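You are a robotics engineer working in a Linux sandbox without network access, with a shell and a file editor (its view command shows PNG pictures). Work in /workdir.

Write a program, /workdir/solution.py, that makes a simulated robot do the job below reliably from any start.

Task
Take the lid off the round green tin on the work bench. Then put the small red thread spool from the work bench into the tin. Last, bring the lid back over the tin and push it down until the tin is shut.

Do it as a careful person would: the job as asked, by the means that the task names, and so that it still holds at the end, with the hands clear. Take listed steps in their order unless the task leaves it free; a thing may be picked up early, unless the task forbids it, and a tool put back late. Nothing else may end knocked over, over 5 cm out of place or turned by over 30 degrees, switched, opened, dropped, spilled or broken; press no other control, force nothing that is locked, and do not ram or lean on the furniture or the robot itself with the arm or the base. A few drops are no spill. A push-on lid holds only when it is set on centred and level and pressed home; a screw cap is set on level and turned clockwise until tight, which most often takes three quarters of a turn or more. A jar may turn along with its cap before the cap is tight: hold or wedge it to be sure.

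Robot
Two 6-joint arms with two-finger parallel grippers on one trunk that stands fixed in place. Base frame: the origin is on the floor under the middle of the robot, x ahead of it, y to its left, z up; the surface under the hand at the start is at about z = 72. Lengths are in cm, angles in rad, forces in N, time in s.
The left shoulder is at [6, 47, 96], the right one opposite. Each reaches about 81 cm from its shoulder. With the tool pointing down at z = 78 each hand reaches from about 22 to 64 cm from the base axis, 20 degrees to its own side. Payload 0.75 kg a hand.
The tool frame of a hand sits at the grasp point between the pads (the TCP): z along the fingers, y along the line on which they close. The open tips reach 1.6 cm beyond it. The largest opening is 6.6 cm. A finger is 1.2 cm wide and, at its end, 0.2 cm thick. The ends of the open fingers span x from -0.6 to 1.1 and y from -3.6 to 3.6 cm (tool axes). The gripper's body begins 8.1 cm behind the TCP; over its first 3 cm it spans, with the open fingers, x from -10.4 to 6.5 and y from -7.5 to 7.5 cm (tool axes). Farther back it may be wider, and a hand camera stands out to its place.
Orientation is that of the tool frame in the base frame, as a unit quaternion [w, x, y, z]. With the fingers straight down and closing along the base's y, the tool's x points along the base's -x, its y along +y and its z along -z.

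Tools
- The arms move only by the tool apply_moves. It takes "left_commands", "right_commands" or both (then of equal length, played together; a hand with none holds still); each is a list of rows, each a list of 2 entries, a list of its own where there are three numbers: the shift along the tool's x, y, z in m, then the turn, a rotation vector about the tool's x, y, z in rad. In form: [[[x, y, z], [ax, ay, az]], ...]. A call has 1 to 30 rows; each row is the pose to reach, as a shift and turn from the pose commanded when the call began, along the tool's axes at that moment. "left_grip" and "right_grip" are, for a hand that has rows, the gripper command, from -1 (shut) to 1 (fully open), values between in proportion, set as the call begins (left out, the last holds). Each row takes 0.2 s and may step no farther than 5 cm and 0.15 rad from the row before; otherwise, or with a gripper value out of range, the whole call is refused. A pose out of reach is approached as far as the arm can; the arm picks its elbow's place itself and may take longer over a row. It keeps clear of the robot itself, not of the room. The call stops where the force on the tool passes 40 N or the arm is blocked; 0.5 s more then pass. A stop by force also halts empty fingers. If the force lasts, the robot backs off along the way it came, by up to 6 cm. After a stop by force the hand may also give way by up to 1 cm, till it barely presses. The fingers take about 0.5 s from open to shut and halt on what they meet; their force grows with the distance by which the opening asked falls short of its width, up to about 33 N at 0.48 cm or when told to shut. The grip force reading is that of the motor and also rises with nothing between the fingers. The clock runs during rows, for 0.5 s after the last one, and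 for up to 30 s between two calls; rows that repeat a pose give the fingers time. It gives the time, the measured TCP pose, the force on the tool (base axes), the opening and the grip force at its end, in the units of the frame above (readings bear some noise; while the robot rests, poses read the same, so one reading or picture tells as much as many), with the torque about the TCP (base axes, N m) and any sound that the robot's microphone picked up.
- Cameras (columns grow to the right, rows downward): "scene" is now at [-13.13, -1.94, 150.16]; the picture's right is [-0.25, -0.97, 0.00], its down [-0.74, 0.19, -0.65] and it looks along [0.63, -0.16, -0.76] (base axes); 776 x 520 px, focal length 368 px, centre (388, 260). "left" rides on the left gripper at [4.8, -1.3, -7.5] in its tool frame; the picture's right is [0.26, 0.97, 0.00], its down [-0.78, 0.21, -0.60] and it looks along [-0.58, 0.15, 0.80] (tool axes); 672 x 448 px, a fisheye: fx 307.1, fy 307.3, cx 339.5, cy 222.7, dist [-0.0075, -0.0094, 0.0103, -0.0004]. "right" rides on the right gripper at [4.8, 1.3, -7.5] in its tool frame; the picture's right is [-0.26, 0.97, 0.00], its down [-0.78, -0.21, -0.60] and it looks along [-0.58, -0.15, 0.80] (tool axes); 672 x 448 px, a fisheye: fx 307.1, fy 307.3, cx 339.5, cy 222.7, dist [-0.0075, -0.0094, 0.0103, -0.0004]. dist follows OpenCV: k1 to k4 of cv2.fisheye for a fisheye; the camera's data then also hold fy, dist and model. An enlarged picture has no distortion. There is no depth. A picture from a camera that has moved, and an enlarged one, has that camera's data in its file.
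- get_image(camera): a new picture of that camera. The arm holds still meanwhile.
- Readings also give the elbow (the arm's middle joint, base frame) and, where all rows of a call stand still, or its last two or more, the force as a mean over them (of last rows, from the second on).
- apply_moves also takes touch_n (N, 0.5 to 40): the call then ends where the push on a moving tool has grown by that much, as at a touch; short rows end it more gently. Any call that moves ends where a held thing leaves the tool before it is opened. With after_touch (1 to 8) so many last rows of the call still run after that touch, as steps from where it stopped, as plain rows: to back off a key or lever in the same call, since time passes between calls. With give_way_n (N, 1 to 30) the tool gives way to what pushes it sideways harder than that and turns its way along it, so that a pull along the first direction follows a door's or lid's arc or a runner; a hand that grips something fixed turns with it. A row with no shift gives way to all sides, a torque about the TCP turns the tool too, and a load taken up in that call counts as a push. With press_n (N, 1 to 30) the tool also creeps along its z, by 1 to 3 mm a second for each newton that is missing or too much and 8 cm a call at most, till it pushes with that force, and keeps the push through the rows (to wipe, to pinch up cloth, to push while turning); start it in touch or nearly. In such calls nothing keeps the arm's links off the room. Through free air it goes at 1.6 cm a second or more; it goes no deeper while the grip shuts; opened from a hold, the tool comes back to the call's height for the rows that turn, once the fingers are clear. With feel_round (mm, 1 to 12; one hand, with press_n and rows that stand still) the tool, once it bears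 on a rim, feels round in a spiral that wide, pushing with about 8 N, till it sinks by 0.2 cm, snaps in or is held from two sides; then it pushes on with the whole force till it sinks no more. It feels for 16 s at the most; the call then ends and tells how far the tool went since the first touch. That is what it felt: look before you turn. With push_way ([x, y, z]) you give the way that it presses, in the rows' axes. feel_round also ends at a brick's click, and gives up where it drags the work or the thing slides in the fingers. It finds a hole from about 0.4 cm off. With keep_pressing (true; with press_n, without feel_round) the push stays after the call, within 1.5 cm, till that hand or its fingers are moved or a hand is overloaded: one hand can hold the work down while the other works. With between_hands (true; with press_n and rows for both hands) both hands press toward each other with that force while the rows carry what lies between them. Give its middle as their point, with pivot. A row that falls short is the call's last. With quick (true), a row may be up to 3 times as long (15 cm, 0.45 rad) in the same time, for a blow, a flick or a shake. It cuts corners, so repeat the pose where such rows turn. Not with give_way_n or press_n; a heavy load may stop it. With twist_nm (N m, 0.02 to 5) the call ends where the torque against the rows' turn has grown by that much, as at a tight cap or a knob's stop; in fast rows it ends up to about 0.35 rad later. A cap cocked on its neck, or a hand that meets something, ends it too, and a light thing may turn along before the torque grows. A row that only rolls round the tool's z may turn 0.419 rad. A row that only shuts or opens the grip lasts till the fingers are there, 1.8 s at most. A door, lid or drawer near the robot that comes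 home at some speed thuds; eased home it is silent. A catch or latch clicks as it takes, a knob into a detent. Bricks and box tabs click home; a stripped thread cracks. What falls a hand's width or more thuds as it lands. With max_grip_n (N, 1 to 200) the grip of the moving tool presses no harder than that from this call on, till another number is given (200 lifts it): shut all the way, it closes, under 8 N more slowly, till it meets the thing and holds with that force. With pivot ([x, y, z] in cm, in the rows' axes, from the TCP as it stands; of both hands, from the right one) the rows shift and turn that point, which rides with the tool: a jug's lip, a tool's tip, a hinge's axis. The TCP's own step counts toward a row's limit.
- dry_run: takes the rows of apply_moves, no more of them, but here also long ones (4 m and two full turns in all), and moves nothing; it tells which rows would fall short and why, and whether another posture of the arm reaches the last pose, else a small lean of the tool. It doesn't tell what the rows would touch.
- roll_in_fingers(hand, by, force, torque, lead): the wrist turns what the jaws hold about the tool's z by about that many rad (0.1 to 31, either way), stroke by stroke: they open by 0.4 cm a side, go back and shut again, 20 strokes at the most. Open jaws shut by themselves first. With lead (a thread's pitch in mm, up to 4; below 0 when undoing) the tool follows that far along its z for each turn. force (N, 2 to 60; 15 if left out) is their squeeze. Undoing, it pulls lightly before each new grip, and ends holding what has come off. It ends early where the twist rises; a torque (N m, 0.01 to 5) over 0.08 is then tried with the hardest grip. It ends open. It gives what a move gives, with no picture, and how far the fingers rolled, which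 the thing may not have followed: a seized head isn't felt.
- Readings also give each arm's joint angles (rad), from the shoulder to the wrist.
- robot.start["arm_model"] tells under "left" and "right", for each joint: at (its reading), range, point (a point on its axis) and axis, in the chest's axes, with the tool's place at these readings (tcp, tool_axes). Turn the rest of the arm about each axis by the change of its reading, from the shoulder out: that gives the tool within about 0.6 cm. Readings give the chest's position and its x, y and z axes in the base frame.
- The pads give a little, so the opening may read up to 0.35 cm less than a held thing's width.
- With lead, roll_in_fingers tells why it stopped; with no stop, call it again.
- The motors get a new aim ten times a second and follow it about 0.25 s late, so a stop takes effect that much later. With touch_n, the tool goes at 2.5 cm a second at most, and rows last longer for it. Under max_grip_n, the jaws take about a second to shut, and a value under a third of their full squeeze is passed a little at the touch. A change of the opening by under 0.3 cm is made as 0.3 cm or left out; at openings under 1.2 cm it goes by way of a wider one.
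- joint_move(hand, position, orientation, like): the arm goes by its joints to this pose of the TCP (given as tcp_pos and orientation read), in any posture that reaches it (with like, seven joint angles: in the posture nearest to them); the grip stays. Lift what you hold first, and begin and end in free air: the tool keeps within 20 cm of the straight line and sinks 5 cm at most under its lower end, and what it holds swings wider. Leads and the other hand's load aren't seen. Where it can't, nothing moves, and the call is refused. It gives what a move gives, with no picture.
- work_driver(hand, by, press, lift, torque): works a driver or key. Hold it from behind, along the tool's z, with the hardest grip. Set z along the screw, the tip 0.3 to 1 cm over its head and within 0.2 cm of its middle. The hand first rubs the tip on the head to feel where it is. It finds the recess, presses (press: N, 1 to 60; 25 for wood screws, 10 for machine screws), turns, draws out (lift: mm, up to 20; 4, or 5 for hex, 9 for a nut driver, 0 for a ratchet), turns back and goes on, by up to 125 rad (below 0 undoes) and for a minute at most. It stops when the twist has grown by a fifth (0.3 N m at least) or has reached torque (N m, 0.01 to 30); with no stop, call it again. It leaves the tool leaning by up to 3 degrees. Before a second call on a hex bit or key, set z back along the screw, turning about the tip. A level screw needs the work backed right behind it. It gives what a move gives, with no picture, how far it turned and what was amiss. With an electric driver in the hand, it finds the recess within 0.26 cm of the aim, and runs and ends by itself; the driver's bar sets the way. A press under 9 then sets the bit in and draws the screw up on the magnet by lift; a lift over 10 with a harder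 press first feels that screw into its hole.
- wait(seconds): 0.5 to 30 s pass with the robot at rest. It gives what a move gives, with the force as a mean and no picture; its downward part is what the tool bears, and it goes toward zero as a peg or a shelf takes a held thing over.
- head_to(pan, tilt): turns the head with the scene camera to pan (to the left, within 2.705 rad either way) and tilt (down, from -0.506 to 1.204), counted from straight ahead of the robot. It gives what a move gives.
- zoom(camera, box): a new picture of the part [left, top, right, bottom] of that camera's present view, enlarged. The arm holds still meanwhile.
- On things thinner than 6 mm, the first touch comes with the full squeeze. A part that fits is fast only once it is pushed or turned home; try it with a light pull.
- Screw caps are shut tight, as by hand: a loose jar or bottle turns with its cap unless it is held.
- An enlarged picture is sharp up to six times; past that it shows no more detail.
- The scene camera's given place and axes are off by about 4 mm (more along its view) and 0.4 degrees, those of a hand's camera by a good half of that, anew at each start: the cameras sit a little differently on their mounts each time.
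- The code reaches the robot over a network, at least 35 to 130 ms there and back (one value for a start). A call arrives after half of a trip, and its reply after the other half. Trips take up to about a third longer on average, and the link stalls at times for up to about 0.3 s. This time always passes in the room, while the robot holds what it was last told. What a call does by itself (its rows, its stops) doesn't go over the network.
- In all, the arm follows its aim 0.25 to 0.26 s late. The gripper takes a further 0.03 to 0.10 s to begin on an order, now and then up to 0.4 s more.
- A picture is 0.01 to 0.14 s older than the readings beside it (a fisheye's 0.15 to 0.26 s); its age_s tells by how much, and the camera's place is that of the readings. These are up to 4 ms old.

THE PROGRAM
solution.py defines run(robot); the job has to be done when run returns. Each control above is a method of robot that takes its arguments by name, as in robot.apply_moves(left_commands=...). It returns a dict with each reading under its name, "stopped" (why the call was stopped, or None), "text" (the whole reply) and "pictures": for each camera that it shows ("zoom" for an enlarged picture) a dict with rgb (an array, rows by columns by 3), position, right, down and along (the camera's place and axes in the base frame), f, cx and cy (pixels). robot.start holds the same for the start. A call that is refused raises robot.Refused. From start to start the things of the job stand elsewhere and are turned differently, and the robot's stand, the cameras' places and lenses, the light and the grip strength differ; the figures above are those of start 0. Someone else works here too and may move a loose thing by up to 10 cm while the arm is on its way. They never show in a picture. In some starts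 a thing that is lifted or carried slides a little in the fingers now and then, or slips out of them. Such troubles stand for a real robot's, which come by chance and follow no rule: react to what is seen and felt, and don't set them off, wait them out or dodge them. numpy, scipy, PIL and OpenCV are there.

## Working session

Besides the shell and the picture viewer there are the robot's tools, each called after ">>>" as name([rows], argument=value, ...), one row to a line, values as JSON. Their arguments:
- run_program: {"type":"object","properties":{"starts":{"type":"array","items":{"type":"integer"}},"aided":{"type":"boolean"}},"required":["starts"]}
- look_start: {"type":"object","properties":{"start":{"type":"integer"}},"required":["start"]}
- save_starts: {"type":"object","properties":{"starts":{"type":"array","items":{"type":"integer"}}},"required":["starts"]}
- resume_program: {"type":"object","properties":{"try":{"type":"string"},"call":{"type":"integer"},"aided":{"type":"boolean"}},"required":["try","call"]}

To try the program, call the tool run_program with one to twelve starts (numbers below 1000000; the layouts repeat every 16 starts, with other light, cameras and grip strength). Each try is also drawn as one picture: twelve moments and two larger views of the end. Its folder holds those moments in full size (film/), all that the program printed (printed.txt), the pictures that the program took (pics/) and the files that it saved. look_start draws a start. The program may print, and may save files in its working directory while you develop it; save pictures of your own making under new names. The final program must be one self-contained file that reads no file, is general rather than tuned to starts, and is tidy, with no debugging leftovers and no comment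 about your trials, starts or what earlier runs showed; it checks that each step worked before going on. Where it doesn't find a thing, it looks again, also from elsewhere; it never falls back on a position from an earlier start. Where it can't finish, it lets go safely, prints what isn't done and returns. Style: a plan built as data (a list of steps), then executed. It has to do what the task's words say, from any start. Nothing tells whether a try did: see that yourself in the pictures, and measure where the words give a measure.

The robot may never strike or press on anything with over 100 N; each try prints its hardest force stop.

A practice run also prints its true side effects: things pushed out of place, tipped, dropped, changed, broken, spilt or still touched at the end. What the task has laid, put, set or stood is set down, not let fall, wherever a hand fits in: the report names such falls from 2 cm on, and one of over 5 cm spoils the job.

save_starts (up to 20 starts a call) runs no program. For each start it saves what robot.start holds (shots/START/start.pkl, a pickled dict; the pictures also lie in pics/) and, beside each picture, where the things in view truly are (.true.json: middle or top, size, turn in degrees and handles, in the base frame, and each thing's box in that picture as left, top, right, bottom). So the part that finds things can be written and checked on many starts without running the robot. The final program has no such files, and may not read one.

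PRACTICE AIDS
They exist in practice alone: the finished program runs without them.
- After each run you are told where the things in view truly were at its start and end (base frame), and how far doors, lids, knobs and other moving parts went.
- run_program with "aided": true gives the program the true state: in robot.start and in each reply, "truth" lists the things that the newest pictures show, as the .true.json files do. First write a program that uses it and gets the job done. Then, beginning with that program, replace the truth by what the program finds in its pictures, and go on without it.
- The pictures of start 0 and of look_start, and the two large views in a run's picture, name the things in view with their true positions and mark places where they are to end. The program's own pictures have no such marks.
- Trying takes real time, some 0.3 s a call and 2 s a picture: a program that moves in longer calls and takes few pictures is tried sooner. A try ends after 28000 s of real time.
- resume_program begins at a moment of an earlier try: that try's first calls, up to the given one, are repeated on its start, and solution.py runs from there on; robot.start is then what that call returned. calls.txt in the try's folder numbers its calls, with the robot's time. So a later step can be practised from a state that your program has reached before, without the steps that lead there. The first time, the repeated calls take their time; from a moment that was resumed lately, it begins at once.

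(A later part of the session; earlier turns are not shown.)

```bash
cd /workdir && ls && cat build.sh && wc -l src/* && cat src/a_head.py src/d_arm.py
```

```text
an1.py
an2.py
an3.py
an4.py
build.sh
exp.py
lib0.py
mont.py
pics
runs
shots
solution.py
src
start0
summ.py
t1.py
t10.py
t11.py
t12.py
t13.py
t14.py
t2.py
t3.py
t4.py
t5.py
t6.py
t7.py
t8.py
t9.py
vt.py
#!/bin/bash
cd /workdir/src
cat a_head.py b_view.py c1_green.py c2_spool.py d_arm.py e_look.py f_steps.py g_plan.py $@ > ../solution.py
cd ..; python3 -c "exec(open('solution.py').read())"; wc -l solution.py
   56 src/a_head.py
  136 src/b_view.py
  162 src/c1_green.py
  100 src/c2_spool.py
  203 src/d_arm.py
  157 src/e_look.py
  375 src/f_steps.py
   78 src/g_plan.py
    1 src/st2.py
   72 src/x_dbg.py
 1340 total
"""Open the green tin, put the red thread spool into it and push the lid home again.

Lengths are in cm and angles in rad. A "pose" of a round thing is its origin and its axis.
"""
import re
from collections import namedtuple

import cv2
import numpy as np
from scipy.optimize import least_squares
from scipy.spatial.transform import Rotation

UP = np.array([0.0, 0.0, 1.0])
BENCH_Z = 72.0


class Setback(Exception):
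    """A step did not work out; the plan may take it up again."""


# ---------------------------------------------------------------- geometry

def unit(v):
    v = np.asarray(v, float)
    return v / np.maximum(np.linalg.norm(v, axis=-1, keepdims=True), 1e-12)


def norm(v):
    return float(np.linalg.norm(v))


def turn(rotvec):
    return Rotation.from_rotvec(rotvec).as_matrix()


def rotvec_of(matrix):
    return Rotation.from_matrix(matrix).as_rotvec()


def angle_between(a, b):
    return float(np.arctan2(norm(np.cross(a, b)), np.dot(a, b)))


def swing(a, b):
    """The shortest turn that takes direction a to direction b."""
    return turn(unit(np.cross(a, b)) * angle_between(a, b))


def at_height(point, z):
    return np.array([point[0], point[1], z])


def tool_axes(heading, lean=0.0):
    """Fingers down, the camera behind them as seen along heading, the tips leaning ahead."""
    return turn(UP * heading) @ turn([0.0, -lean, 0.0]) @ np.diag([-1.0, 1.0, -1.0])


# ---------------------------------------------------------------- the robot

WRIST_LENGTH, MAX_OPENING, ROW_TIME, HEAD_TILT = 20.0, 6.6, 0.2, 0.95


def eased(count):
    return 0.5 - 0.5 * np.cos(np.pi * np.arange(1, count + 1) / count)


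class Chain:
    """Kinematics of one arm, from the model that the robot gives at the start."""

    JOINTS = [0, 1, 3, 4, 5, 6]

    def __init__(self, start, side):
        model = start["arm_model"][side]
        chest, axes = np.array(start["chest position"]), np.array(start["chest axes"])
        self.q0 = np.array(model["at"])[self.JOINTS]
        self.limits = np.array(model["range"])[self.JOINTS]
        self.points = np.array(model["point"])[self.JOINTS] @ axes + chest
        self.axes = unit(np.array(model["axis"])[self.JOINTS] @ axes)
        self.tcp0 = np.array(model["tcp"]) @ axes + chest
        self.tool0 = turn(rotvec_of((np.array(model["tool_axes"]) @ axes).T))
        self.shoulder = self.points[1]

    def forward(self, q):
        """Tool position, tool axes and Jacobian at the joint angles q."""
        rot, shift, points, axes = np.eye(3), np.zeros(3), [], []
        for axis, point, step in zip(self.axes, self.points, turn(self.axes * (q - self.q0)[:, None])):
            points.append(rot @ point + shift)
            axes.append(rot @ axis)
            shift, rot = shift + rot @ (point - step @ point), rot @ step
        tcp, axes = rot @ self.tcp0 + shift, np.array(axes)
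        return tcp, rot @ self.tool0, np.vstack([np.cross(axes, tcp - np.array(points)).T, axes.T])

    def inverse(self, pos, rot, q):
        """Joint angles near q for a tool pose, and by how much they miss it."""
        weight = np.array([1.0, 1.0, 1.0, 20.0, 20.0, 20.0])
        low, high = self.limits[:, 0] + 0.04, self.limits[:, 1] - 0.04
        low[2] = 0.3
        for _ in range(40):
            tcp, tool, jac = self.forward(q)
            miss = weight * np.r_[pos - tcp, rotvec_of(rot @ tool.T)]
            if norm(miss) < 2e-3:
                break
            jac = jac * weight[:, None]
            step = np.linalg.solve(jac.T @ jac + 0.3 * np.eye(6), jac.T @ miss)
            q = np.clip(q + step * min(1.0, 0.3 / np.abs(step).max()), low, high)
        return q, norm(miss)


class Arm:
    """Straight moves of one hand, with each joint led by as much as its friction holds it back."""

    FRICTION = np.array([0.004, 0.019, 0.006, 0.005, 0.007, 0.005])
    FINE_JOINTS = [1, 3, 4]

    def __init__(self, rig, side):
        self.rig, self.side = rig, side
        self.chain = Chain(rig.state, side)
        self.lead = np.zeros(6)
        self.load = None

    def read(self, name):
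        return np.array(self.rig.state[f"{self.side}_{name}"], float)

    @property
    def pos(self):
        return self.read("tcp_pos")

    @property
    def rot(self):
        return Rotation.from_quat(np.roll(self.read("orientation"), -1)).as_matrix()

    @property
    def joints(self):
        return self.read("joint angles")[Chain.JOINTS]

    def bearing(self, point):
        """The direction from the shoulder to a point."""
        return float(np.arctan2(*(point - self.chain.shoulder)[1::-1]))

    def distance(self, point):
        """The level distance from the shoulder to a point."""
        return norm((point - self.chain.shoulder)[:2])

    def stretch(self, pos, rot):
        """The distance from the shoulder to the wrist for a tool pose."""
        return norm(pos - WRIST_LENGTH * rot[:, 2] - self.chain.shoulder)

    def point(self, carried):
        """Where a point is that rides with the tool."""
        return self.pos + self.rot @ carried

    def in_hand(self, pose):
        return Pose(self.rot.T @ (pose.origin - self.pos), self.rot.T @ pose.axis)

    def in_room(self, pose):
        return Pose(self.point(pose.origin), self.rot @ pose.axis)

    def move(self, pos, rot=None, speed=11.0, pressing=False):
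        """Go straight to a pose, easing in and out; speed is the mean, in cm/s."""
        shift = pos - self.pos
        spin = np.zeros(3) if rot is None else rotvec_of(rot @ self.rot.T)
        count = max(int(np.ceil(max(norm(shift) / speed, norm(spin) / 0.25) / ROW_TIME)), 3)
        if count > 30:
            self.move(pos - shift / 2, turn(spin / 2) @ self.rot, speed)
            return self.move(pos, rot, speed, pressing)
        q = start = self.joints
        tcp, tool, _ = self.chain.forward(q)
        path = []
        for share in eased(count):
            q, miss = self.chain.inverse(tcp + share * shift, turn(share * spin) @ tool, q)
            if miss > 1.5:
                raise Setback(f"the {self.side} hand cannot reach that far")
            path.append(q)
        return self.play(start, path, pressing)

    def nudge(self, point, target, pressing=False):
        """Bring a point that rides with the tool to a place nearby. Shoulder and wrist alone do that most exactly."""
        q = self.joints
        jac = self.chain.forward(q)[2]
        slope = jac[:3] + np.cross(jac[3:].T, point - self.pos).T
        step = np.zeros(6)
        step[self.FINE_JOINTS] = np.linalg.solve(slope[:, self.FINE_JOINTS], target - point)
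        if np.abs(step).max() > 0.08:
            return self.move(self.pos + target - point, None, 4.0, pressing)
        return self.play(q, [q + share * step for share in eased(3)], pressing)

    def relax(self):
        """Stop pressing on whatever the hand touches."""
        self.play(self.joints, [self.joints] * 3, False)

    def play(self, start, path, pressing):
        """Send a path of joint angles as rows, and keep track of how far the aim leads each joint."""
        tcp, tool, _ = self.chain.forward(start + self.lead)
        rows, lead, anchor = [], np.zeros(6), start
        for count, q in enumerate(path, 1):
            moving = np.abs(q - anchor) > 0.0015
            lead = np.where(moving, np.sign(q - anchor) * self.FRICTION, lead)
            anchor = np.where(moving, q, anchor)
            aim = q + lead + np.where(lead == 0, self.lead * (1 - count / len(path)), 0)
            pos, rot, _ = self.chain.forward(aim)
            rows.append([(tool.T @ (pos - tcp) / 100).tolist(), rotvec_of(tool.T @ rot).tolist()])
        stopped = self.rig.call("apply_moves", **{f"{self.side}_commands": rows})["stopped"]
        self.lead = aim - self.joints
        if stopped:
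            self.lead = np.zeros(6)
        elif not pressing:
            self.lead = np.clip((self.lead + lead) / 2, -1.4 * self.FRICTION, 1.4 * self.FRICTION)
        if self.load is not None and self.read("opening") < 1.0:
            name, self.load = self.load.name, None
            raise Setback(f"the {name} slipped out of the fingers")
        if stopped and not pressing:
            raise Setback(f"the {self.side} arm was stopped: {stopped}")

    def stand(self, rows, **options):
        self.rig.call("apply_moves", **options, **{f"{self.side}_commands": [[[0.0] * 3, [0.0] * 3]] * rows})

    def grip(self, opening, force=200):
        """Set the opening with the arm at rest."""
        self.stand(4, max_grip_n=force, **{f"{self.side}_grip": 2 * opening / MAX_OPENING - 1})

    def press(self, force):
        """Push straight down for a moment."""
        self.stand(15, press_n=force, push_way=(self.rot.T @ -UP).tolist())
        self.lead = np.zeros(6)


class Rig:
    """The robot, with its latest readings, its cameras and the sounds heard so far."""

    def __init__(self, robot):
        self.robot = robot
        self.state = dict(robot.start)
        self.sounds = []
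        self.arms = [Arm(self, "left"), Arm(self, "right")]
        self.head = None

    def call(self, name, **arguments):
        try:
            reply = getattr(self.robot, name)(**arguments)
        except self.robot.Refused as refusal:
            raise Setback(f"{name} was refused: {refusal}") from refusal
        self.state.update(reply)
        self.sounds += re.findall(r"\w+", " ".join(re.findall(r"^heard.*", reply["text"], re.MULTILINE)))
        return reply

    def picture(self, camera):
        return View(self.call("get_image", camera=camera)["pictures"][camera])

    def turn_head(self, pan):
        self.call("head_to", pan=pan, tilt=HEAD_TILT)
        self.head = self.picture("scene")

    def enlarged(self, point, width):
        """A picture from the head that shows about so many centimetres across at a point."""
        size = self.head.size
        half = size / 2 * min(1.0, width * self.head.scale(point) / size[0])
        middle = np.clip(self.head.project(point), half, size - half)
        box = np.r_[middle - half, middle + half].round().astype(int).tolist()
        return View(self.call("zoom", camera="scene", box=box)["pictures"]["zoom"])
```

```bash
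cd /workdir && cat src/f_steps.py src/g_plan.py
```

```text
# ---------------------------------------------------------------- handling things

Load = namedtuple("Load", "name pose origin")  # its pose in the hand, and the hand's pose when it was taken

EASY_STRETCH, FULL_STRETCH = 54.0, 57.3
KNOB_IN_HAND = np.array([0.45, 0.0, 0.7])
KNOB_OPENING, SPOOL_OPENING = 4.6, 5.2
KNOB_GRIP, SPOOL_GRIP, HOME_FORCE = 200, 15, 27


def close_in(arm, pose, see, hand_pose, stages):
    """Go to hand_pose(pose) by way of offsets in the tool's axes, looking again at each; gives the pose last seen."""
    stage = 0
    for _ in range(len(stages) + 6):
        goal, rot = hand_pose(pose)
        arm.move(goal + rot @ stages[stage], rot, 6.0 if stage else 11.0)
        pose = see(arm, pose)
        if norm(hand_pose(pose)[0] - goal) > (1.3 if stage else 2.5):
            if stage:
                arm.move(goal + rot @ stages[0], rot, 6.0)
            stage = 0
        elif stage + 1 < len(stages):
            stage += 1
        else:
            return pose
    raise Setback("the hand does not get into place")


def settle(arm, target, within, carried=np.zeros(3)):
    """Bring a point, given in the tool's axes, to a target by small corrections; its height matters less."""
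    for _ in range(4):
        point = arm.point(carried)
        if abs(point[2] - target[2]) > 0.3:
            arm.nudge(point, target)
        elif distances(point, target) > within:
            arm.nudge(point, at_height(target, point[2]))


def take(arm, name, pose, widths, force):
    arm.grip(0.0, force)
    if not widths[0] < arm.read("opening") < widths[1]:
        raise Setback(f"the fingers missed the {name}")
    arm.load = Load(name, arm.in_hand(pose), (arm.pos, arm.rot))


def lower(arm, target, carried=np.zeros(3), depth=3.5):
    """Sink over a target until the hand or its load bears on something; tells whether it does.

    A short step may also fail because a joint sticks, so it takes a longer one to be sure.
    """
    step, bottom = 0.013 * arm.distance(target), arm.point(carried)[2] - depth
    while arm.point(carried)[2] > bottom:
        point = arm.point(carried)
        arm.nudge(point, at_height(target, point[2] - step), pressing=True)
        height = arm.point(carried)[2]
        if point[2] - height < 0.5 * step:
            arm.move(arm.pos - 1.8 * step * UP, None, 3.0, pressing=True)
            if height - arm.point(carried)[2] < 0.6 * step:
                return True
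    return False


def let_go(arm, opening):
    arm.load = None
    arm.grip(opening)


def set_down(arm, goal, rot, opening):
    arm.move(goal + 1.2 * UP, rot, 6.0)
    if not lower(arm, goal):
        raise Setback(f"the {arm.load.name} found nothing to rest on")
    arm.relax()
    let_go(arm, opening)


# ---------------------------------------------------------------- the lid

def on_tin(lid, tin):
    """Whether the lid lies on the tin as a shut one does."""
    return norm(lid.origin - along(tin, LID_SEAT)) < 2.5 and angle_between(lid.axis, UP) < 0.15


def lid_lean(job, arm):
    """As much lean as keeps the elbow well bent at the tin and at the lid."""
    excess = max(arm.distance(job.tin.origin), arm.distance(job.lid.origin)) - (EASY_STRETCH - 0.5)
    return float(np.arcsin(np.clip(excess / WRIST_LENGTH, 0.0, 0.48)))


def find_lid_and_tin(job):
    locate_lid(job)
    locate_tin(job)


def grip_lid(job):
    """Take the lid by its knob. If it sits on the tin, note how both stand: it has to go back just so."""
    untouched = last_sound(job) != "pop" and on_tin(job.lid, job.tin)
    if untouched or job.lid_hand is None:
        job.lid_hand = min(job.rig.arms, key=lambda arm: arm.distance(job.lid.origin) + 5.0 * (arm.side == "left"))
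    arm = job.lid_hand
    lean = lid_lean(job, arm)

    def hand_pose(lid):
        rot = swing(UP, lid.axis) @ tool_axes(arm.bearing(lid.origin), lean)
        return along(lid, KNOB_HEIGHT) - rot @ KNOB_IN_HAND, rot

    arm.grip(KNOB_OPENING)
    lid = close_in(arm, job.lid, see_lid, hand_pose, [[1.5, 0.0, -8.0], [0.0, 0.0, -2.8], [0.0, 0.0, -0.3]])
    settle(arm, along(lid, KNOB_HEIGHT), 0.2, KNOB_IN_HAND)
    job.pressed = False
    take(arm, "lid", lid, (1.5, 2.4), KNOB_GRIP)
    job.lid = see_held_lid(arm)
    if untouched:
        locate_tin(job)
        job.seat = Pose(job.lid.origin - job.tin.origin, job.lid.axis)


def see_held_lid(arm):
    lid = see_lid(arm, arm.in_room(arm.load.pose), 0.9)
    if norm(along(arm.in_hand(lid), KNOB_HEIGHT) - KNOB_IN_HAND) > 1.8:
        raise Setback("the knob is not between the fingers")
    arm.load = arm.load._replace(pose=arm.in_hand(lid))
    return lid


def carry_lid(arm, target, speed=10.0):
    """Move the held lid to a pose, with the hand facing it from the shoulder."""
    lid = arm.in_room(arm.load.pose)
    rot = swing(UP, target.axis) @ turn(UP * (arm.bearing(target.origin) - arm.bearing(lid.origin))) \
        @ swing(lid.axis, UP) @ arm.rot
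    arm.move(target.origin - rot @ arm.load.pose.origin, rot, speed)


def lift_lid(job):
    """Lift the lid straight up until it is well above the rim."""
    arm = job.lid_hand
    lid = arm.in_room(arm.load.pose)
    way = lid.axis if angle_between(lid.axis, UP) < 0.1 else UP
    arm.move(arm.pos + 2.5 * way, None, 2.5)
    lowest = rings(arm.in_room(arm.load.pose), LID_SHAPE[:1], 24)[0, :, 2].min()
    arm.move(arm.pos + max(BENCH_Z + TIN_HEIGHT + 2.5 - lowest, 1.0) * way, None, 6.0)
    job.lid = see_held_lid(arm)


def lay_lid_aside(job):
    arm = job.lid_hand
    spots, room = bare_spots(job)
    apart, reach = distances(spots, job.tin.origin), distances(spots, arm.chain.shoulder)
    cost = 10.0 * np.maximum(LID_RADIUS + 2.5 - room, 0.0) + 0.2 * apart + 2.0 * np.maximum(np.abs(reach - 42.0) - 9.0, 0.0)
    cost[apart < TIN_RADIUS + LID_RADIUS + 3.5] = np.inf
    spot = spots[cost.argmin()]
    if room[cost.argmin()] < LID_RADIUS - 1.5:
        raise Setback("there is no room for the lid on the bench")
    level = job.seat.axis
    carry_lid(arm, Pose(at_height(spot, job.lid.origin[2]), level))
    lid = see_held_lid(arm)
    set_down(arm, arm.pos + spot - lid.origin, swing(lid.axis, level) @ arm.rot, KNOB_OPENING)
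    park(arm)


def tin_is_open(job):
    find_lid_and_tin(job)
    return job.lid.origin[2] < BENCH_Z + 2.0 and distances(job.lid.origin, job.tin.origin) > TIN_RADIUS + LID_RADIUS - 1


def last_sound(job):
    """What the lid was last heard to do: it comes off with a pop and goes home with a snap."""
    return next((word for word in reversed(job.rig.sounds) if word in ("pop", "snap")), None)


def seat_of_lid(job):
    """Where the lid has to go, in terms of the readings of the arm that holds it."""
    return Pose(job.tin.origin + job.seat.origin, job.seat.axis)


def hang_lid_over_tin(job):
    arm = job.lid_hand
    for turn_count in range(8):
        seat = seat_of_lid(job)
        carry_lid(arm, Pose(along(seat, 3.6), seat.axis))
        job.lid = see_held_lid(arm)
        locate_tin(job)
        seat = seat_of_lid(job)
        if distances(job.lid.origin, seat.origin) < 0.7 and angle_between(job.lid.axis, seat.axis) < 0.03 + 0.004 * turn_count:
            return
    raise Setback("the lid does not come to hang level over the tin")


def ease_lid_on(job):
    """Lower the lid; where its skirt rides on the rim, ease it toward its high side. Tells whether it went on."""
    arm, seat = job.lid_hand, seat_of_lid(job)
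    aim = along(seat, 2.5)
    arm.nudge(job.lid.origin, aim)
    for _ in range(4):
        settle(arm, at_height(aim, arm.point(arm.load.pose.origin)[2]), 0.13, arm.load.pose.origin)
        if not lower(arm, aim, arm.load.pose.origin, 4.5):
            break
        if last_sound(job) == "snap":
            return True
        job.lid = see_held_lid(arm)
        if job.lid.origin[2] - seat.origin[2] < 0.45 and angle_between(job.lid.axis, seat.axis) < 0.04:
            return True
        aim = job.lid.origin + 0.45 * unit(at_height(seat.axis - job.lid.axis, 0.0))
        if distances(aim, seat.origin) > 1.5:
            break
        arm.nudge(job.lid.origin, job.lid.origin + 0.25 * UP)
    return False


def set_lid_on_tin(job):
    for _ in range(3):
        lift_lid(job)
        hang_lid_over_tin(job)
        if ease_lid_on(job):
            return
    raise Setback("the lid keeps riding on the rim")


def push_lid_home(job):
    """Press on the lid with the open fingertips: the least rise of a hand on the knob would pull it off again."""
    let_go(job.lid_hand, KNOB_OPENING)
    job.lid_hand.press(HOME_FORCE)
    job.pressed = True
    park(job.lid_hand)


def tin_is_shut(job):
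    find_lid_and_tin(job)
    return job.pressed and last_sound(job) == "snap" and on_tin(job.lid, job.tin)


# ---------------------------------------------------------------- the spool

WayIn = namedtuple("WayIn", "lean height short")  # the TCP's height over the floor, and how far short of the middle


def hand_outline():
    """Points on the opened fingers, the camera and the underside of the gripper's body, in the tool's axes."""
    z = np.arange(1.6, -8.1, -0.8)
    stations = [-6.0, -4.0, 0.0, 1.6]
    edges = np.interp(z, stations, [-1.4, -1.2, -0.3, 0.0]), np.interp(z, stations, [3.5, 2.7, 1.4, 1.0])
    y = SPOOL_OPENING / 2 + np.interp(z, stations, [2.0, 1.5, 0.6, 0.3])
    fingers = [np.column_stack([x, side * y, z]) for x in edges for side in (-1, 1)]
    camera = np.mgrid[3.8:5.9, -2.5:2.6, -6.5:-6.0].reshape(3, -1).T
    body = np.mgrid[-10.5:6.6, -7.5:7.6, -8.1:-8.0].reshape(3, -1).T
    return np.vstack([*fingers, camera, body])


def clearance(pos, rot, tin):
    """How near the hand in this pose comes to the tin's wall."""
    points = pos + hand_outline() @ rot.T
    above = np.maximum(points[:, 2] - tin.origin[2] - TIN_HEIGHT, 0.0)
    return float(np.hypot(distances(points, tin.origin) - TIN_RADIUS, above).min())


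def upright(spool):
    return abs(spool.axis[2]) > 0.7


def pose_in_tin(arm, tin, way):
    heading = arm.bearing(tin.origin)
    back = -np.array([np.cos(heading), np.sin(heading), 0.0])
    return along(tin, TIN_FLOOR + way.height) + way.short * back, tool_axes(heading, way.lean)


def foot_of(spool):
    return spool.origin - (SPOOL_HEIGHT / 2 if upright(spool) else SPOOL_RADIUS) * UP


def way_into_tin(arm, tin, spool):
    """The best way for this hand to take the spool and set it on the tin's floor, and the room that this leaves."""
    def merit(way):
        pos, rot = pose_in_tin(arm, tin, way)
        taking = arm.stretch(foot_of(spool) + way.height * UP, tool_axes(arm.bearing(spool.origin), way.lean))
        reach, room = FULL_STRETCH - max(arm.stretch(pos, rot), taking), clearance(pos, rot, tin) - 1.1
        return min(reach, room, 0.0), 0.3 * min(reach, 3.0) + min(room, 1.0) - 0.6 * way.height - way.lean

    heights = (3.1, 3.7, 4.3) if upright(spool) else (2.2, 2.6, 3.0)
    best = max((WayIn(lean, height, short) for lean in np.arange(0.1, 0.41, 0.05) for height in heights
                for short in np.arange(0.0, 4.6, 0.75)), key=merit)
    return merit(best), best


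def grasp_of_spool(arm, spool, tin, way):
    """The hand's pose on the spool: as near to facing it from the shoulder as its lie and the tin allow."""
    bearing = arm.bearing(spool.origin)
    rolls = np.radians(np.arange(-90, 91, 15))
    if not upright(spool):
        rolls = (np.arctan2(spool.axis[1], spool.axis[0]) - bearing + np.pi / 2) % np.pi - np.pi / 2 + np.pi * np.arange(-1, 2)
        rolls = rolls[np.abs(rolls) < 2.0]
    best = None
    for roll in rolls:
        rot = tool_axes(bearing + roll, way.lean)
        pos = foot_of(spool) + way.height * UP - at_height(rot @ KNOB_IN_HAND, 0.0)
        merit = min(clearance(pos, rot, tin), 1.8) + min(FULL_STRETCH + 1 - arm.stretch(pos, rot), 0.0) - 0.5 * abs(roll)
        if best is None or merit > best[0]:
            best = merit, pos, rot
    return best[1:]


def grip_spool(job, arm, way):
    arm.grip(SPOOL_OPENING)

    def hand_pose(spool):
        return grasp_of_spool(arm, spool, job.tin, way)

    spool = close_in(arm, job.spool, see_spool, hand_pose, [[4.0, 0.0, -11.0], [0.5, 0.0, -4.8], [0.0, 0.0, -0.3]])
    settle(arm, hand_pose(spool)[0], 0.2)
    take(arm, "spool", spool, (1.6, 3.2), SPOOL_GRIP)


def choose_spool_hand(job):
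    """Look afresh and choose the hand for the spool; tells by how much even that hand lacks reach or room."""
    locate_tin(job)
    locate_spool(job)
    (slack, _), job.way, job.spool_hand = max(((*way_into_tin(arm, job.tin, job.spool), arm) for arm in job.rig.arms),
                                              key=lambda choice: choice[0])
    return -slack


def pick_up_spool(job):
    """Take the spool with a hand that also reaches into the tin; if none does, the other brings it nearer first."""
    arms = job.rig.arms
    if choose_spool_hand(job) > 0.0:
        giver, taker = (min(arms, key=lambda arm: arm.distance(thing.origin)) for thing in (job.spool, job.tin))
        if giver is not taker:
            pass_spool_on(job, giver, taker)
        if choose_spool_hand(job) > 0.6:
            raise Setback("neither hand reaches both the spool and the tin's floor")
    grip_spool(job, job.spool_hand, job.way)


def pass_spool_on(job, arm, other):
    """Set the spool down on bare wood where both hands reach it."""
    spots, room = bare_spots(job)
    reach = np.maximum(distances(spots, arm.chain.shoulder), distances(spots, other.chain.shoulder))
    apart = distances(spots, job.tin.origin) - TIN_RADIUS
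    spot = spots[np.argmin(np.maximum(reach, EASY_STRETCH) + 2.0 * np.maximum(6.5 - room, 0.0)
                           + np.maximum(7.0 - apart, 0.0) + 0.05 * distances(spots, job.spool.origin))]
    excess = max(arm.distance(spot), arm.distance(job.spool.origin)) - EASY_STRETCH
    way = WayIn(float(np.arcsin(np.clip(excess / WRIST_LENGTH, 0.1, 0.4))), 3.1 if upright(job.spool) else 2.2, 0.0)
    grip_spool(job, arm, way)
    goal, rot = at_height(spot, arm.pos[2]), tool_axes(arm.bearing(spot), way.lean)
    rise = (BENCH_Z + TIN_HEIGHT + 2.0 + way.height - arm.pos[2]) * UP
    arm.move(arm.pos + rise, None, 7.0)
    arm.move(goal + rise, rot, 9.0)
    set_down(arm, goal, rot, SPOOL_OPENING)
    park(arm)


def set_spool_in_tin(job):
    arm, way = job.spool_hand, job.way
    over = (TIN_HEIGHT + 2.0) * UP

    def hand_pose(tin):
        pos, rot = pose_in_tin(arm, tin, way)
        return pos + over, rot

    arm.move(arm.pos + over, None, 7.0)
    tin = close_in(arm, job.tin, lambda arm, _: see_tin(job, arm), hand_pose, [[8.0, 0.0, -2.0], [0.0, 0.0, 0.0]])
    goal, rot = pose_in_tin(arm, tin, way)
    set_down(arm, goal, rot, SPOOL_OPENING - 0.8)
    park(arm)


def spool_is_in_tin(job):
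    locate_tin(job)
    locate_spool(job)
    return distances(job.spool.origin, job.tin.origin) < TIN_RADIUS - 1.0


def spool_is_not_outside(job):
    """With the tin shut, make sure that nobody has meanwhile put the spool back on the bench."""
    return find_spool(job.rig.enlarged(job.tin.origin, 70.0), job.tin.origin, 25.0, 0.02, 0.01).score < 0.5


# ---------------------------------------------------------------- the plan

Step = namedtuple("Step", "aim moves check tries back", defaults=[0])  # back: how many steps a failure undoes


def look_round(job):
    for arm in job.rig.arms:
        park(arm)
    job.rig.turn_head(0.0)
    find_lid_and_tin(job)


def things_are_found(job):
    return job.lid is not None and job.tin is not None


PLAN = [
    Step("find the tin and its lid", [look_round], things_are_found, tries=2),
    Step("take the lid off the tin", [locate_lid, grip_lid, lift_lid, lay_lid_aside], tin_is_open, tries=8),
    Step("put the spool into the tin", [pick_up_spool, set_spool_in_tin], spool_is_in_tin, tries=8),
    Step("shut the tin", [locate_lid, grip_lid, set_lid_on_tin, push_lid_home], tin_is_shut, tries=8),
    Step("see that the spool has stayed inside", [], spool_is_not_outside, tries=2, back=3),
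]


def clear_hands(job):
    """Put back what a hand still holds, open it and draw it away."""
    for arm in job.rig.arms:
        try:
            if arm.load is not None:
                pos, rot = arm.load.origin
                height = max(arm.pos[2], pos[2] + 3.0, SAFE_Z - 4.0)
                arm.move(at_height(arm.pos, height), None, 5.0)
                arm.move(at_height(pos, height), rot)
                arm.move(pos + 1.2 * UP, rot, 6.0)
                lower(arm, pos)
                arm.relax()
        except Setback as setback:
            print(f"While putting it back: {setback}.")
        try:
            if arm.read("opening") < KNOB_OPENING - 0.5:
                let_go(arm, KNOB_OPENING)
            park(arm)
        except Setback as setback:
            print(f"While drawing back: {setback}.")


def attempt(job, step):
    """Make the moves of a step, clear the hands if one fails, and tell whether its aim is reached."""
    try:
        for move in step.moves:
            move(job)
    except Setback as setback:
        print(f"Trying to {step.aim}: {setback}.")
        clear_hands(job)
    try:
        return step.check(job)
    except Setback as setback:
        print(f"Checking on the step to {step.aim}: {setback}.")
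        return False


def run(robot):
    job, failures, index = Job(robot), [0] * len(PLAN), 0
    while index < len(PLAN):
        step = PLAN[index]
        if attempt(job, step):
            index += 1
            continue
        failures[index] += 1
        if failures[index] == step.tries:
            clear_hands(job)
            print("Not done: " + "; ".join(later.aim for later in PLAN[index:]) + ".")
            return
        index -= step.back
    print("Done: the spool is in the tin and the tin is shut.")
```

```bash
cd /workdir && cat src/e_look.py src/x_dbg.py
```

```text
# ---------------------------------------------------------------- looking for things

BENCH_MIDDLE = np.array([42.0, 0.0, BENCH_Z])
SAFE_Z = 90.0


class Job:
    """What is known so far: the poses of the things as the head sees them, and where the lid sat on the tin."""

    def __init__(self, robot):
        self.rig = Rig(robot)
        self.lid = self.tin = self.spool = None
        self.lid_hand = self.spool_hand = self.way = None
        self.seat = Pose(LID_SEAT * UP, UP)
        self.pressed = False


def park(arm):
    """Draw a hand up and back to its own side, out of the head's view of the bench."""
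    place = arm.chain.shoulder + [24.0, -9.0 * np.sign(arm.chain.shoulder[1]), 9.0]
    if arm.pos[2] < SAFE_Z - 2:
        rise = at_height(arm.pos, SAFE_Z - 1)
        while arm.stretch(rise, arm.rot) > 59.0:
            rise = rise + 0.5 * unit(at_height(place - rise, 0.0))
        arm.move(rise, speed=8.0)
    if norm(arm.pos - place) > 4.0:
        arm.move(place, tool_axes(arm.bearing(place)))


def views_of_bench(rig):
    """Ever more views of the bench: from the head, with the head turned, and from the free hands."""
    yield rig.enlarged(BENCH_MIDDLE, 105.0)
    for pan in (0.5, -0.5):
        rig.turn_head(pan)
        view = rig.enlarged(BENCH_MIDDLE + [0.0, 70.0 * pan, 0.0], 80.0)
        rig.turn_head(0.0)
        yield view
    for arm in rig.arms:
        side = np.sign(arm.chain.shoulder[1])
        for place in ([36.0, 6.0 * side, 101.0], [47.0, 16.0 * side, 101.0], [36.0, 34.0 * side, 101.0]):
            if arm.load is None:
                arm.move(np.array(place), tool_axes(arm.bearing(place), 0.15))
                view = rig.picture(arm.side)
                park(arm)
                yield view


def search(rig, name, find, good):
    for view in views_of_bench(rig):
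        fit = find(view)
        if fit.score > good:
            return fit.pose
    raise Setback(f"the {name} is nowhere to be seen")


def lid_anywhere(view):
    """The lid on the tin or flat on the bench, or else in any way that it may have fallen."""
    levels = BENCH_Z + KNOB_HEIGHT + np.array([0.0, LID_SEAT])
    fit = find_lid(view, at_height(BENCH_MIDDLE, levels.mean()), levels, [UP], 2)
    if fit.score < 0.4:
        fit = find_lid(view, at_height(BENCH_MIDDLE, levels.mean()), np.arange(levels[0], levels[1] + 3, 1.2),
                       tilted_axes(UP, 0.6, 0.1))
    return fit


def locate_lid(job):
    job.lid = search(job.rig, "lid", lid_anywhere, 0.3)


def locate_tin(job):
    """Measure the tin's place in an enlarged picture of its foot, after a search if it is not where it was."""
    for _ in range(3):
        if job.tin is not None:
            fit = fit_tin(job.rig.enlarged(along(job.tin, 3.0), 42.0), job.tin, 2, False, 1.5)
            if fit.score > 0.55:
                job.tin = fit.pose
                return
        job.tin = search(job.rig, "tin", lambda view: find_tin(view, BENCH_MIDDLE, 45.0, job.lid), 0.45)
    raise Setback("the tin does not show clearly")


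def locate_spool(job):
    def find(view):
        if view.dist is None:
            return find_spool(view, BENCH_MIDDLE, 55.0, 0.02, 0.01)
        fit = find_spool(view, BENCH_MIDDLE, 55.0, 1.0, 0.05)
        return fit._replace(score=fit.score - 0.12)
    job.spool = search(job.rig, "spool", find, 0.38)


def see_lid(arm, guess, rise=1.5, tip=0.15):
    """The lid in the hand's own picture, and so in terms of that arm's readings."""
    view, knob = arm.rig.picture(arm.side), along(guess, KNOB_HEIGHT)
    for rise, tip in ((rise, tip), (7.5, 0.6)):
        heights = knob[2] + np.linspace(-rise, rise, 2 * int(np.ceil(rise / 0.95)) + 1)
        heights = heights[(heights > BENCH_Z + 1.0) & (heights < view.eye[2] - 5.0)]
        fit = find_lid(view, knob, heights, tilted_axes(guess.axis, tip, 0.07))
        if fit.score > 0.42:
            return fit.pose
    raise Setback("the hand's camera does not show the lid")


def see_spool(arm, guess):
    view = arm.rig.picture(arm.side)
    fit = fit_spool(view, [guess], 1.0, 0.08)
    if fit.score < 0.45:
        fit = max(fit, find_spool(view, guess.origin, 14.0, 1.0, 0.08), key=lambda fit: fit.score)
    if fit.score < 0.3:
        raise Setback("the hand's camera does not show the spool")
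    return fit.pose


def see_tin(job, arm):
    """The open tin in terms of an arm's readings, going by its rim; the head tells where to look for it."""
    locate_tin(job)
    view, best = arm.rig.picture(arm.side), Fit(None, 0.0)
    for shift in ([0, 0, 0], [1.5, 0, 0], [-1.5, 0, 0], [0, 1.5, 0], [0, -1.5, 0]):
        fit = fit_tin(view, Pose(job.tin.origin + shift, UP), 3, True, 2.0)
        fit = fit_tin(view, fit.pose, 5, True)
        if fit.score > best.score and norm(fit.pose.origin - job.tin.origin) < 3.5:
            best = fit
    return Pose(along(best.pose, TIN_HEIGHT) - TIN_HEIGHT * UP, UP) if best.score > 0.4 else job.tin


def beyond_front_edge(grid, shade, wood, tin):
    """The part of a map that lies beyond the bench's front edge, a straight line at which the wood gets darker."""
    both = np.roll(wood, 2, 1) & np.roll(wood, -2, 1)
    step = both * np.clip(np.roll(shade, -2, 1) - np.roll(shade, 2, 1), -0.1, 0.4)
    ahead, aside = np.moveaxis(grid - tin.origin, -1, 0)[:2]
    best, beyond = 6.0, np.ones_like(wood)
    for slant in np.arange(-0.35, 0.36, 0.01):
        depth = ahead - slant * aside
        sums, lines = np.histogram(depth, np.arange(-30.0, -9.0, 0.5), weights=step)
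        if sums.max() > best:
            best, beyond = sums.max(), depth > lines[sums.argmax()] + 0.5
    return beyond


def bare_spots(job):
    """Points on the bench, and how far each is from anything that is not its bare top."""
    view = job.rig.enlarged(BENCH_MIDDLE, 135.0)
    grid = np.stack(np.meshgrid(np.arange(10.0, 75.0, 0.5), np.arange(-60.0, 60.0, 0.5), [BENCH_Z]), -1)[:, :, 0]
    pixels = view.project(grid)
    rgb = view.sample(blur(view.rgb, 1.0), pixels) + 1
    tint, shade = np.log(rgb[..., ::2] / rgb[..., 1:2]), np.log(rgb[..., 1])
    around = np.abs(distances(grid, job.tin.origin) - 16.0) < 4.0
    wood = np.linalg.norm(tint - np.median(tint[around], 0), axis=-1) < 0.2
    wood &= (shade > np.median(shade[around]) - 0.9) & view.shows(pixels)
    bare = cv2.medianBlur((wood & beyond_front_edge(grid, shade, wood, job.tin)).astype(np.uint8), 3)
    room = 0.5 * cv2.distanceTransform(np.pad(bare, 1), cv2.DIST_L2, 5)[1:-1, 1:-1]
    return grid[::2, ::2].reshape(-1, 3), room[::2, ::2].ravel()


def distances(points, point):
    return np.linalg.norm((points - point)[..., :2], axis=-1)


import time as _time
np.set_printoptions(precision=2,suppress=True,linewidth=250)
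_TR={}
_print=print
def _log(*a):
    with open('dbg.txt','a') as f: _print(*a,file=f)
def print(*a):
    _print(*a); _log('!!',*a)
def _tr():
    o=[]
    for n,k,dz in (('lid','L',1.68),('biscuit tin','T',4.2),('thread spool','S',0)):
        if n in _TR: o.append(f"{k}{np.array(_TR[n]['centre'])-[0,0,dz]}/{_TR[n].get('tilt')}")
    return ' '.join(o)
_call=Rig.call
def call(self,name,**a):
    r=_call(self,name,**a)
    if 'truth' in r:
        for t in r['truth']: _TR[t['name']]=t
    self.n=getattr(self,'n',0)+1
    if name=='apply_moves':
        import json
        with open('calls.jsonl','a') as f: _print(json.dumps(dict(n=self.n,a=a,r={k:v for k,v in r.items() if k.startswith(('left','right','stopped'))}),default=lambda x:np.asarray(x).tolist()),file=f)
    self.extra=[l for l in r['text'].split('\n') if not l.startswith(('t:','left_','right_','chest','head p','right joints','left joints','taken'))] if name=='apply_moves' else []
    return r
Rig.call=call
def _show(arm,tag,*x):
    L=arm.rig.state
    _log('   ',arm.rig.n,tag,arm.side[0],'t',L['t'],'p',arm.pos,*x,'F',arm.read('contact_force').round().astype(int),'ld',(arm.lead*1000).round().astype(int),'o',arm.read('opening'),*[e.replace('the commanded pose is now the measured one','') for e in arm.rig.extra],_tr())
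def _wrapm(name):
    f=getattr(Arm,name)
    def g(self,*a,**k):
        if name=='nudge': c=self.rot.T@(a[0]-self.pos)
        try: return f(self,*a,**k)
        finally:
            x=['e',self.pos-a[0]] if name=='move' else ['e',self.pos+self.rot@c-a[1]] if name=='nudge' else []
            _show(self,name,*x)
    setattr(Arm,name,g)
for _n in ('move','nudge','relax','grip','press'): _wrapm(_n)
def _ps(p): return 'None' if p is None else f"{p.origin} tilt {np.degrees(p.axis[:2])}"
def _wrapf(name):
    f=globals()[name]
    def g(*a,**k):
        g.depth[0]+=1; t0=_time.time()
        try: r=f(*a,**k)
        finally: g.depth[0]-=1
        if g.depth[0]==0: _log('  *',name,'hand' if a[0].dist is not None else 'scene',round(r.score,2),_ps(r.pose),'%.1fs'%(_time.time()-t0))
        return r
    g.depth=_D
    globals()[name]=g
_D=[0]
for _n in ('find_lid','find_tin','fit_tin','find_spool','fit_spool'): _wrapf(_n)
def _wraps(f):
    def g(job):
        _log('==',f.__name__); r=f(job)
        if r is not None: _log('== ->',r)
        return r
    return g
PLAN=[s._replace(moves=[_wraps(m) for m in s.moves],check=_wraps(s.check)) for s in PLAN]
_w=way_into_tin
def way_into_tin(*a):
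    r=_w(*a); _log('  way',a[0].side,r); return r
import json as _json
_play=Arm.play
def play(self,start,path,pressing):
    lead0=self.lead.copy(); import inspect; who=[f.function for f in inspect.stack(0)[1:5]]
    try: return _play(self,start,path,pressing)
    finally:
        with open('joints.txt','a') as f: _print(_json.dumps(dict(n=self.rig.n,side=self.side,who=who,pressing=pressing,q0=start.tolist(),goal=path[-1].tolist(),q1=self.joints.tolist(),lead0=lead0.tolist(),lead1=self.lead.tolist())),file=f)
Arm.play=play
for _n in ('hang_lid_over_tin','ease_lid_on','pass_spool_on'): globals()[_n]=(lambda f:(lambda *a:(_log('--',f.__name__),f(*a))[1]))(globals()[_n])
```

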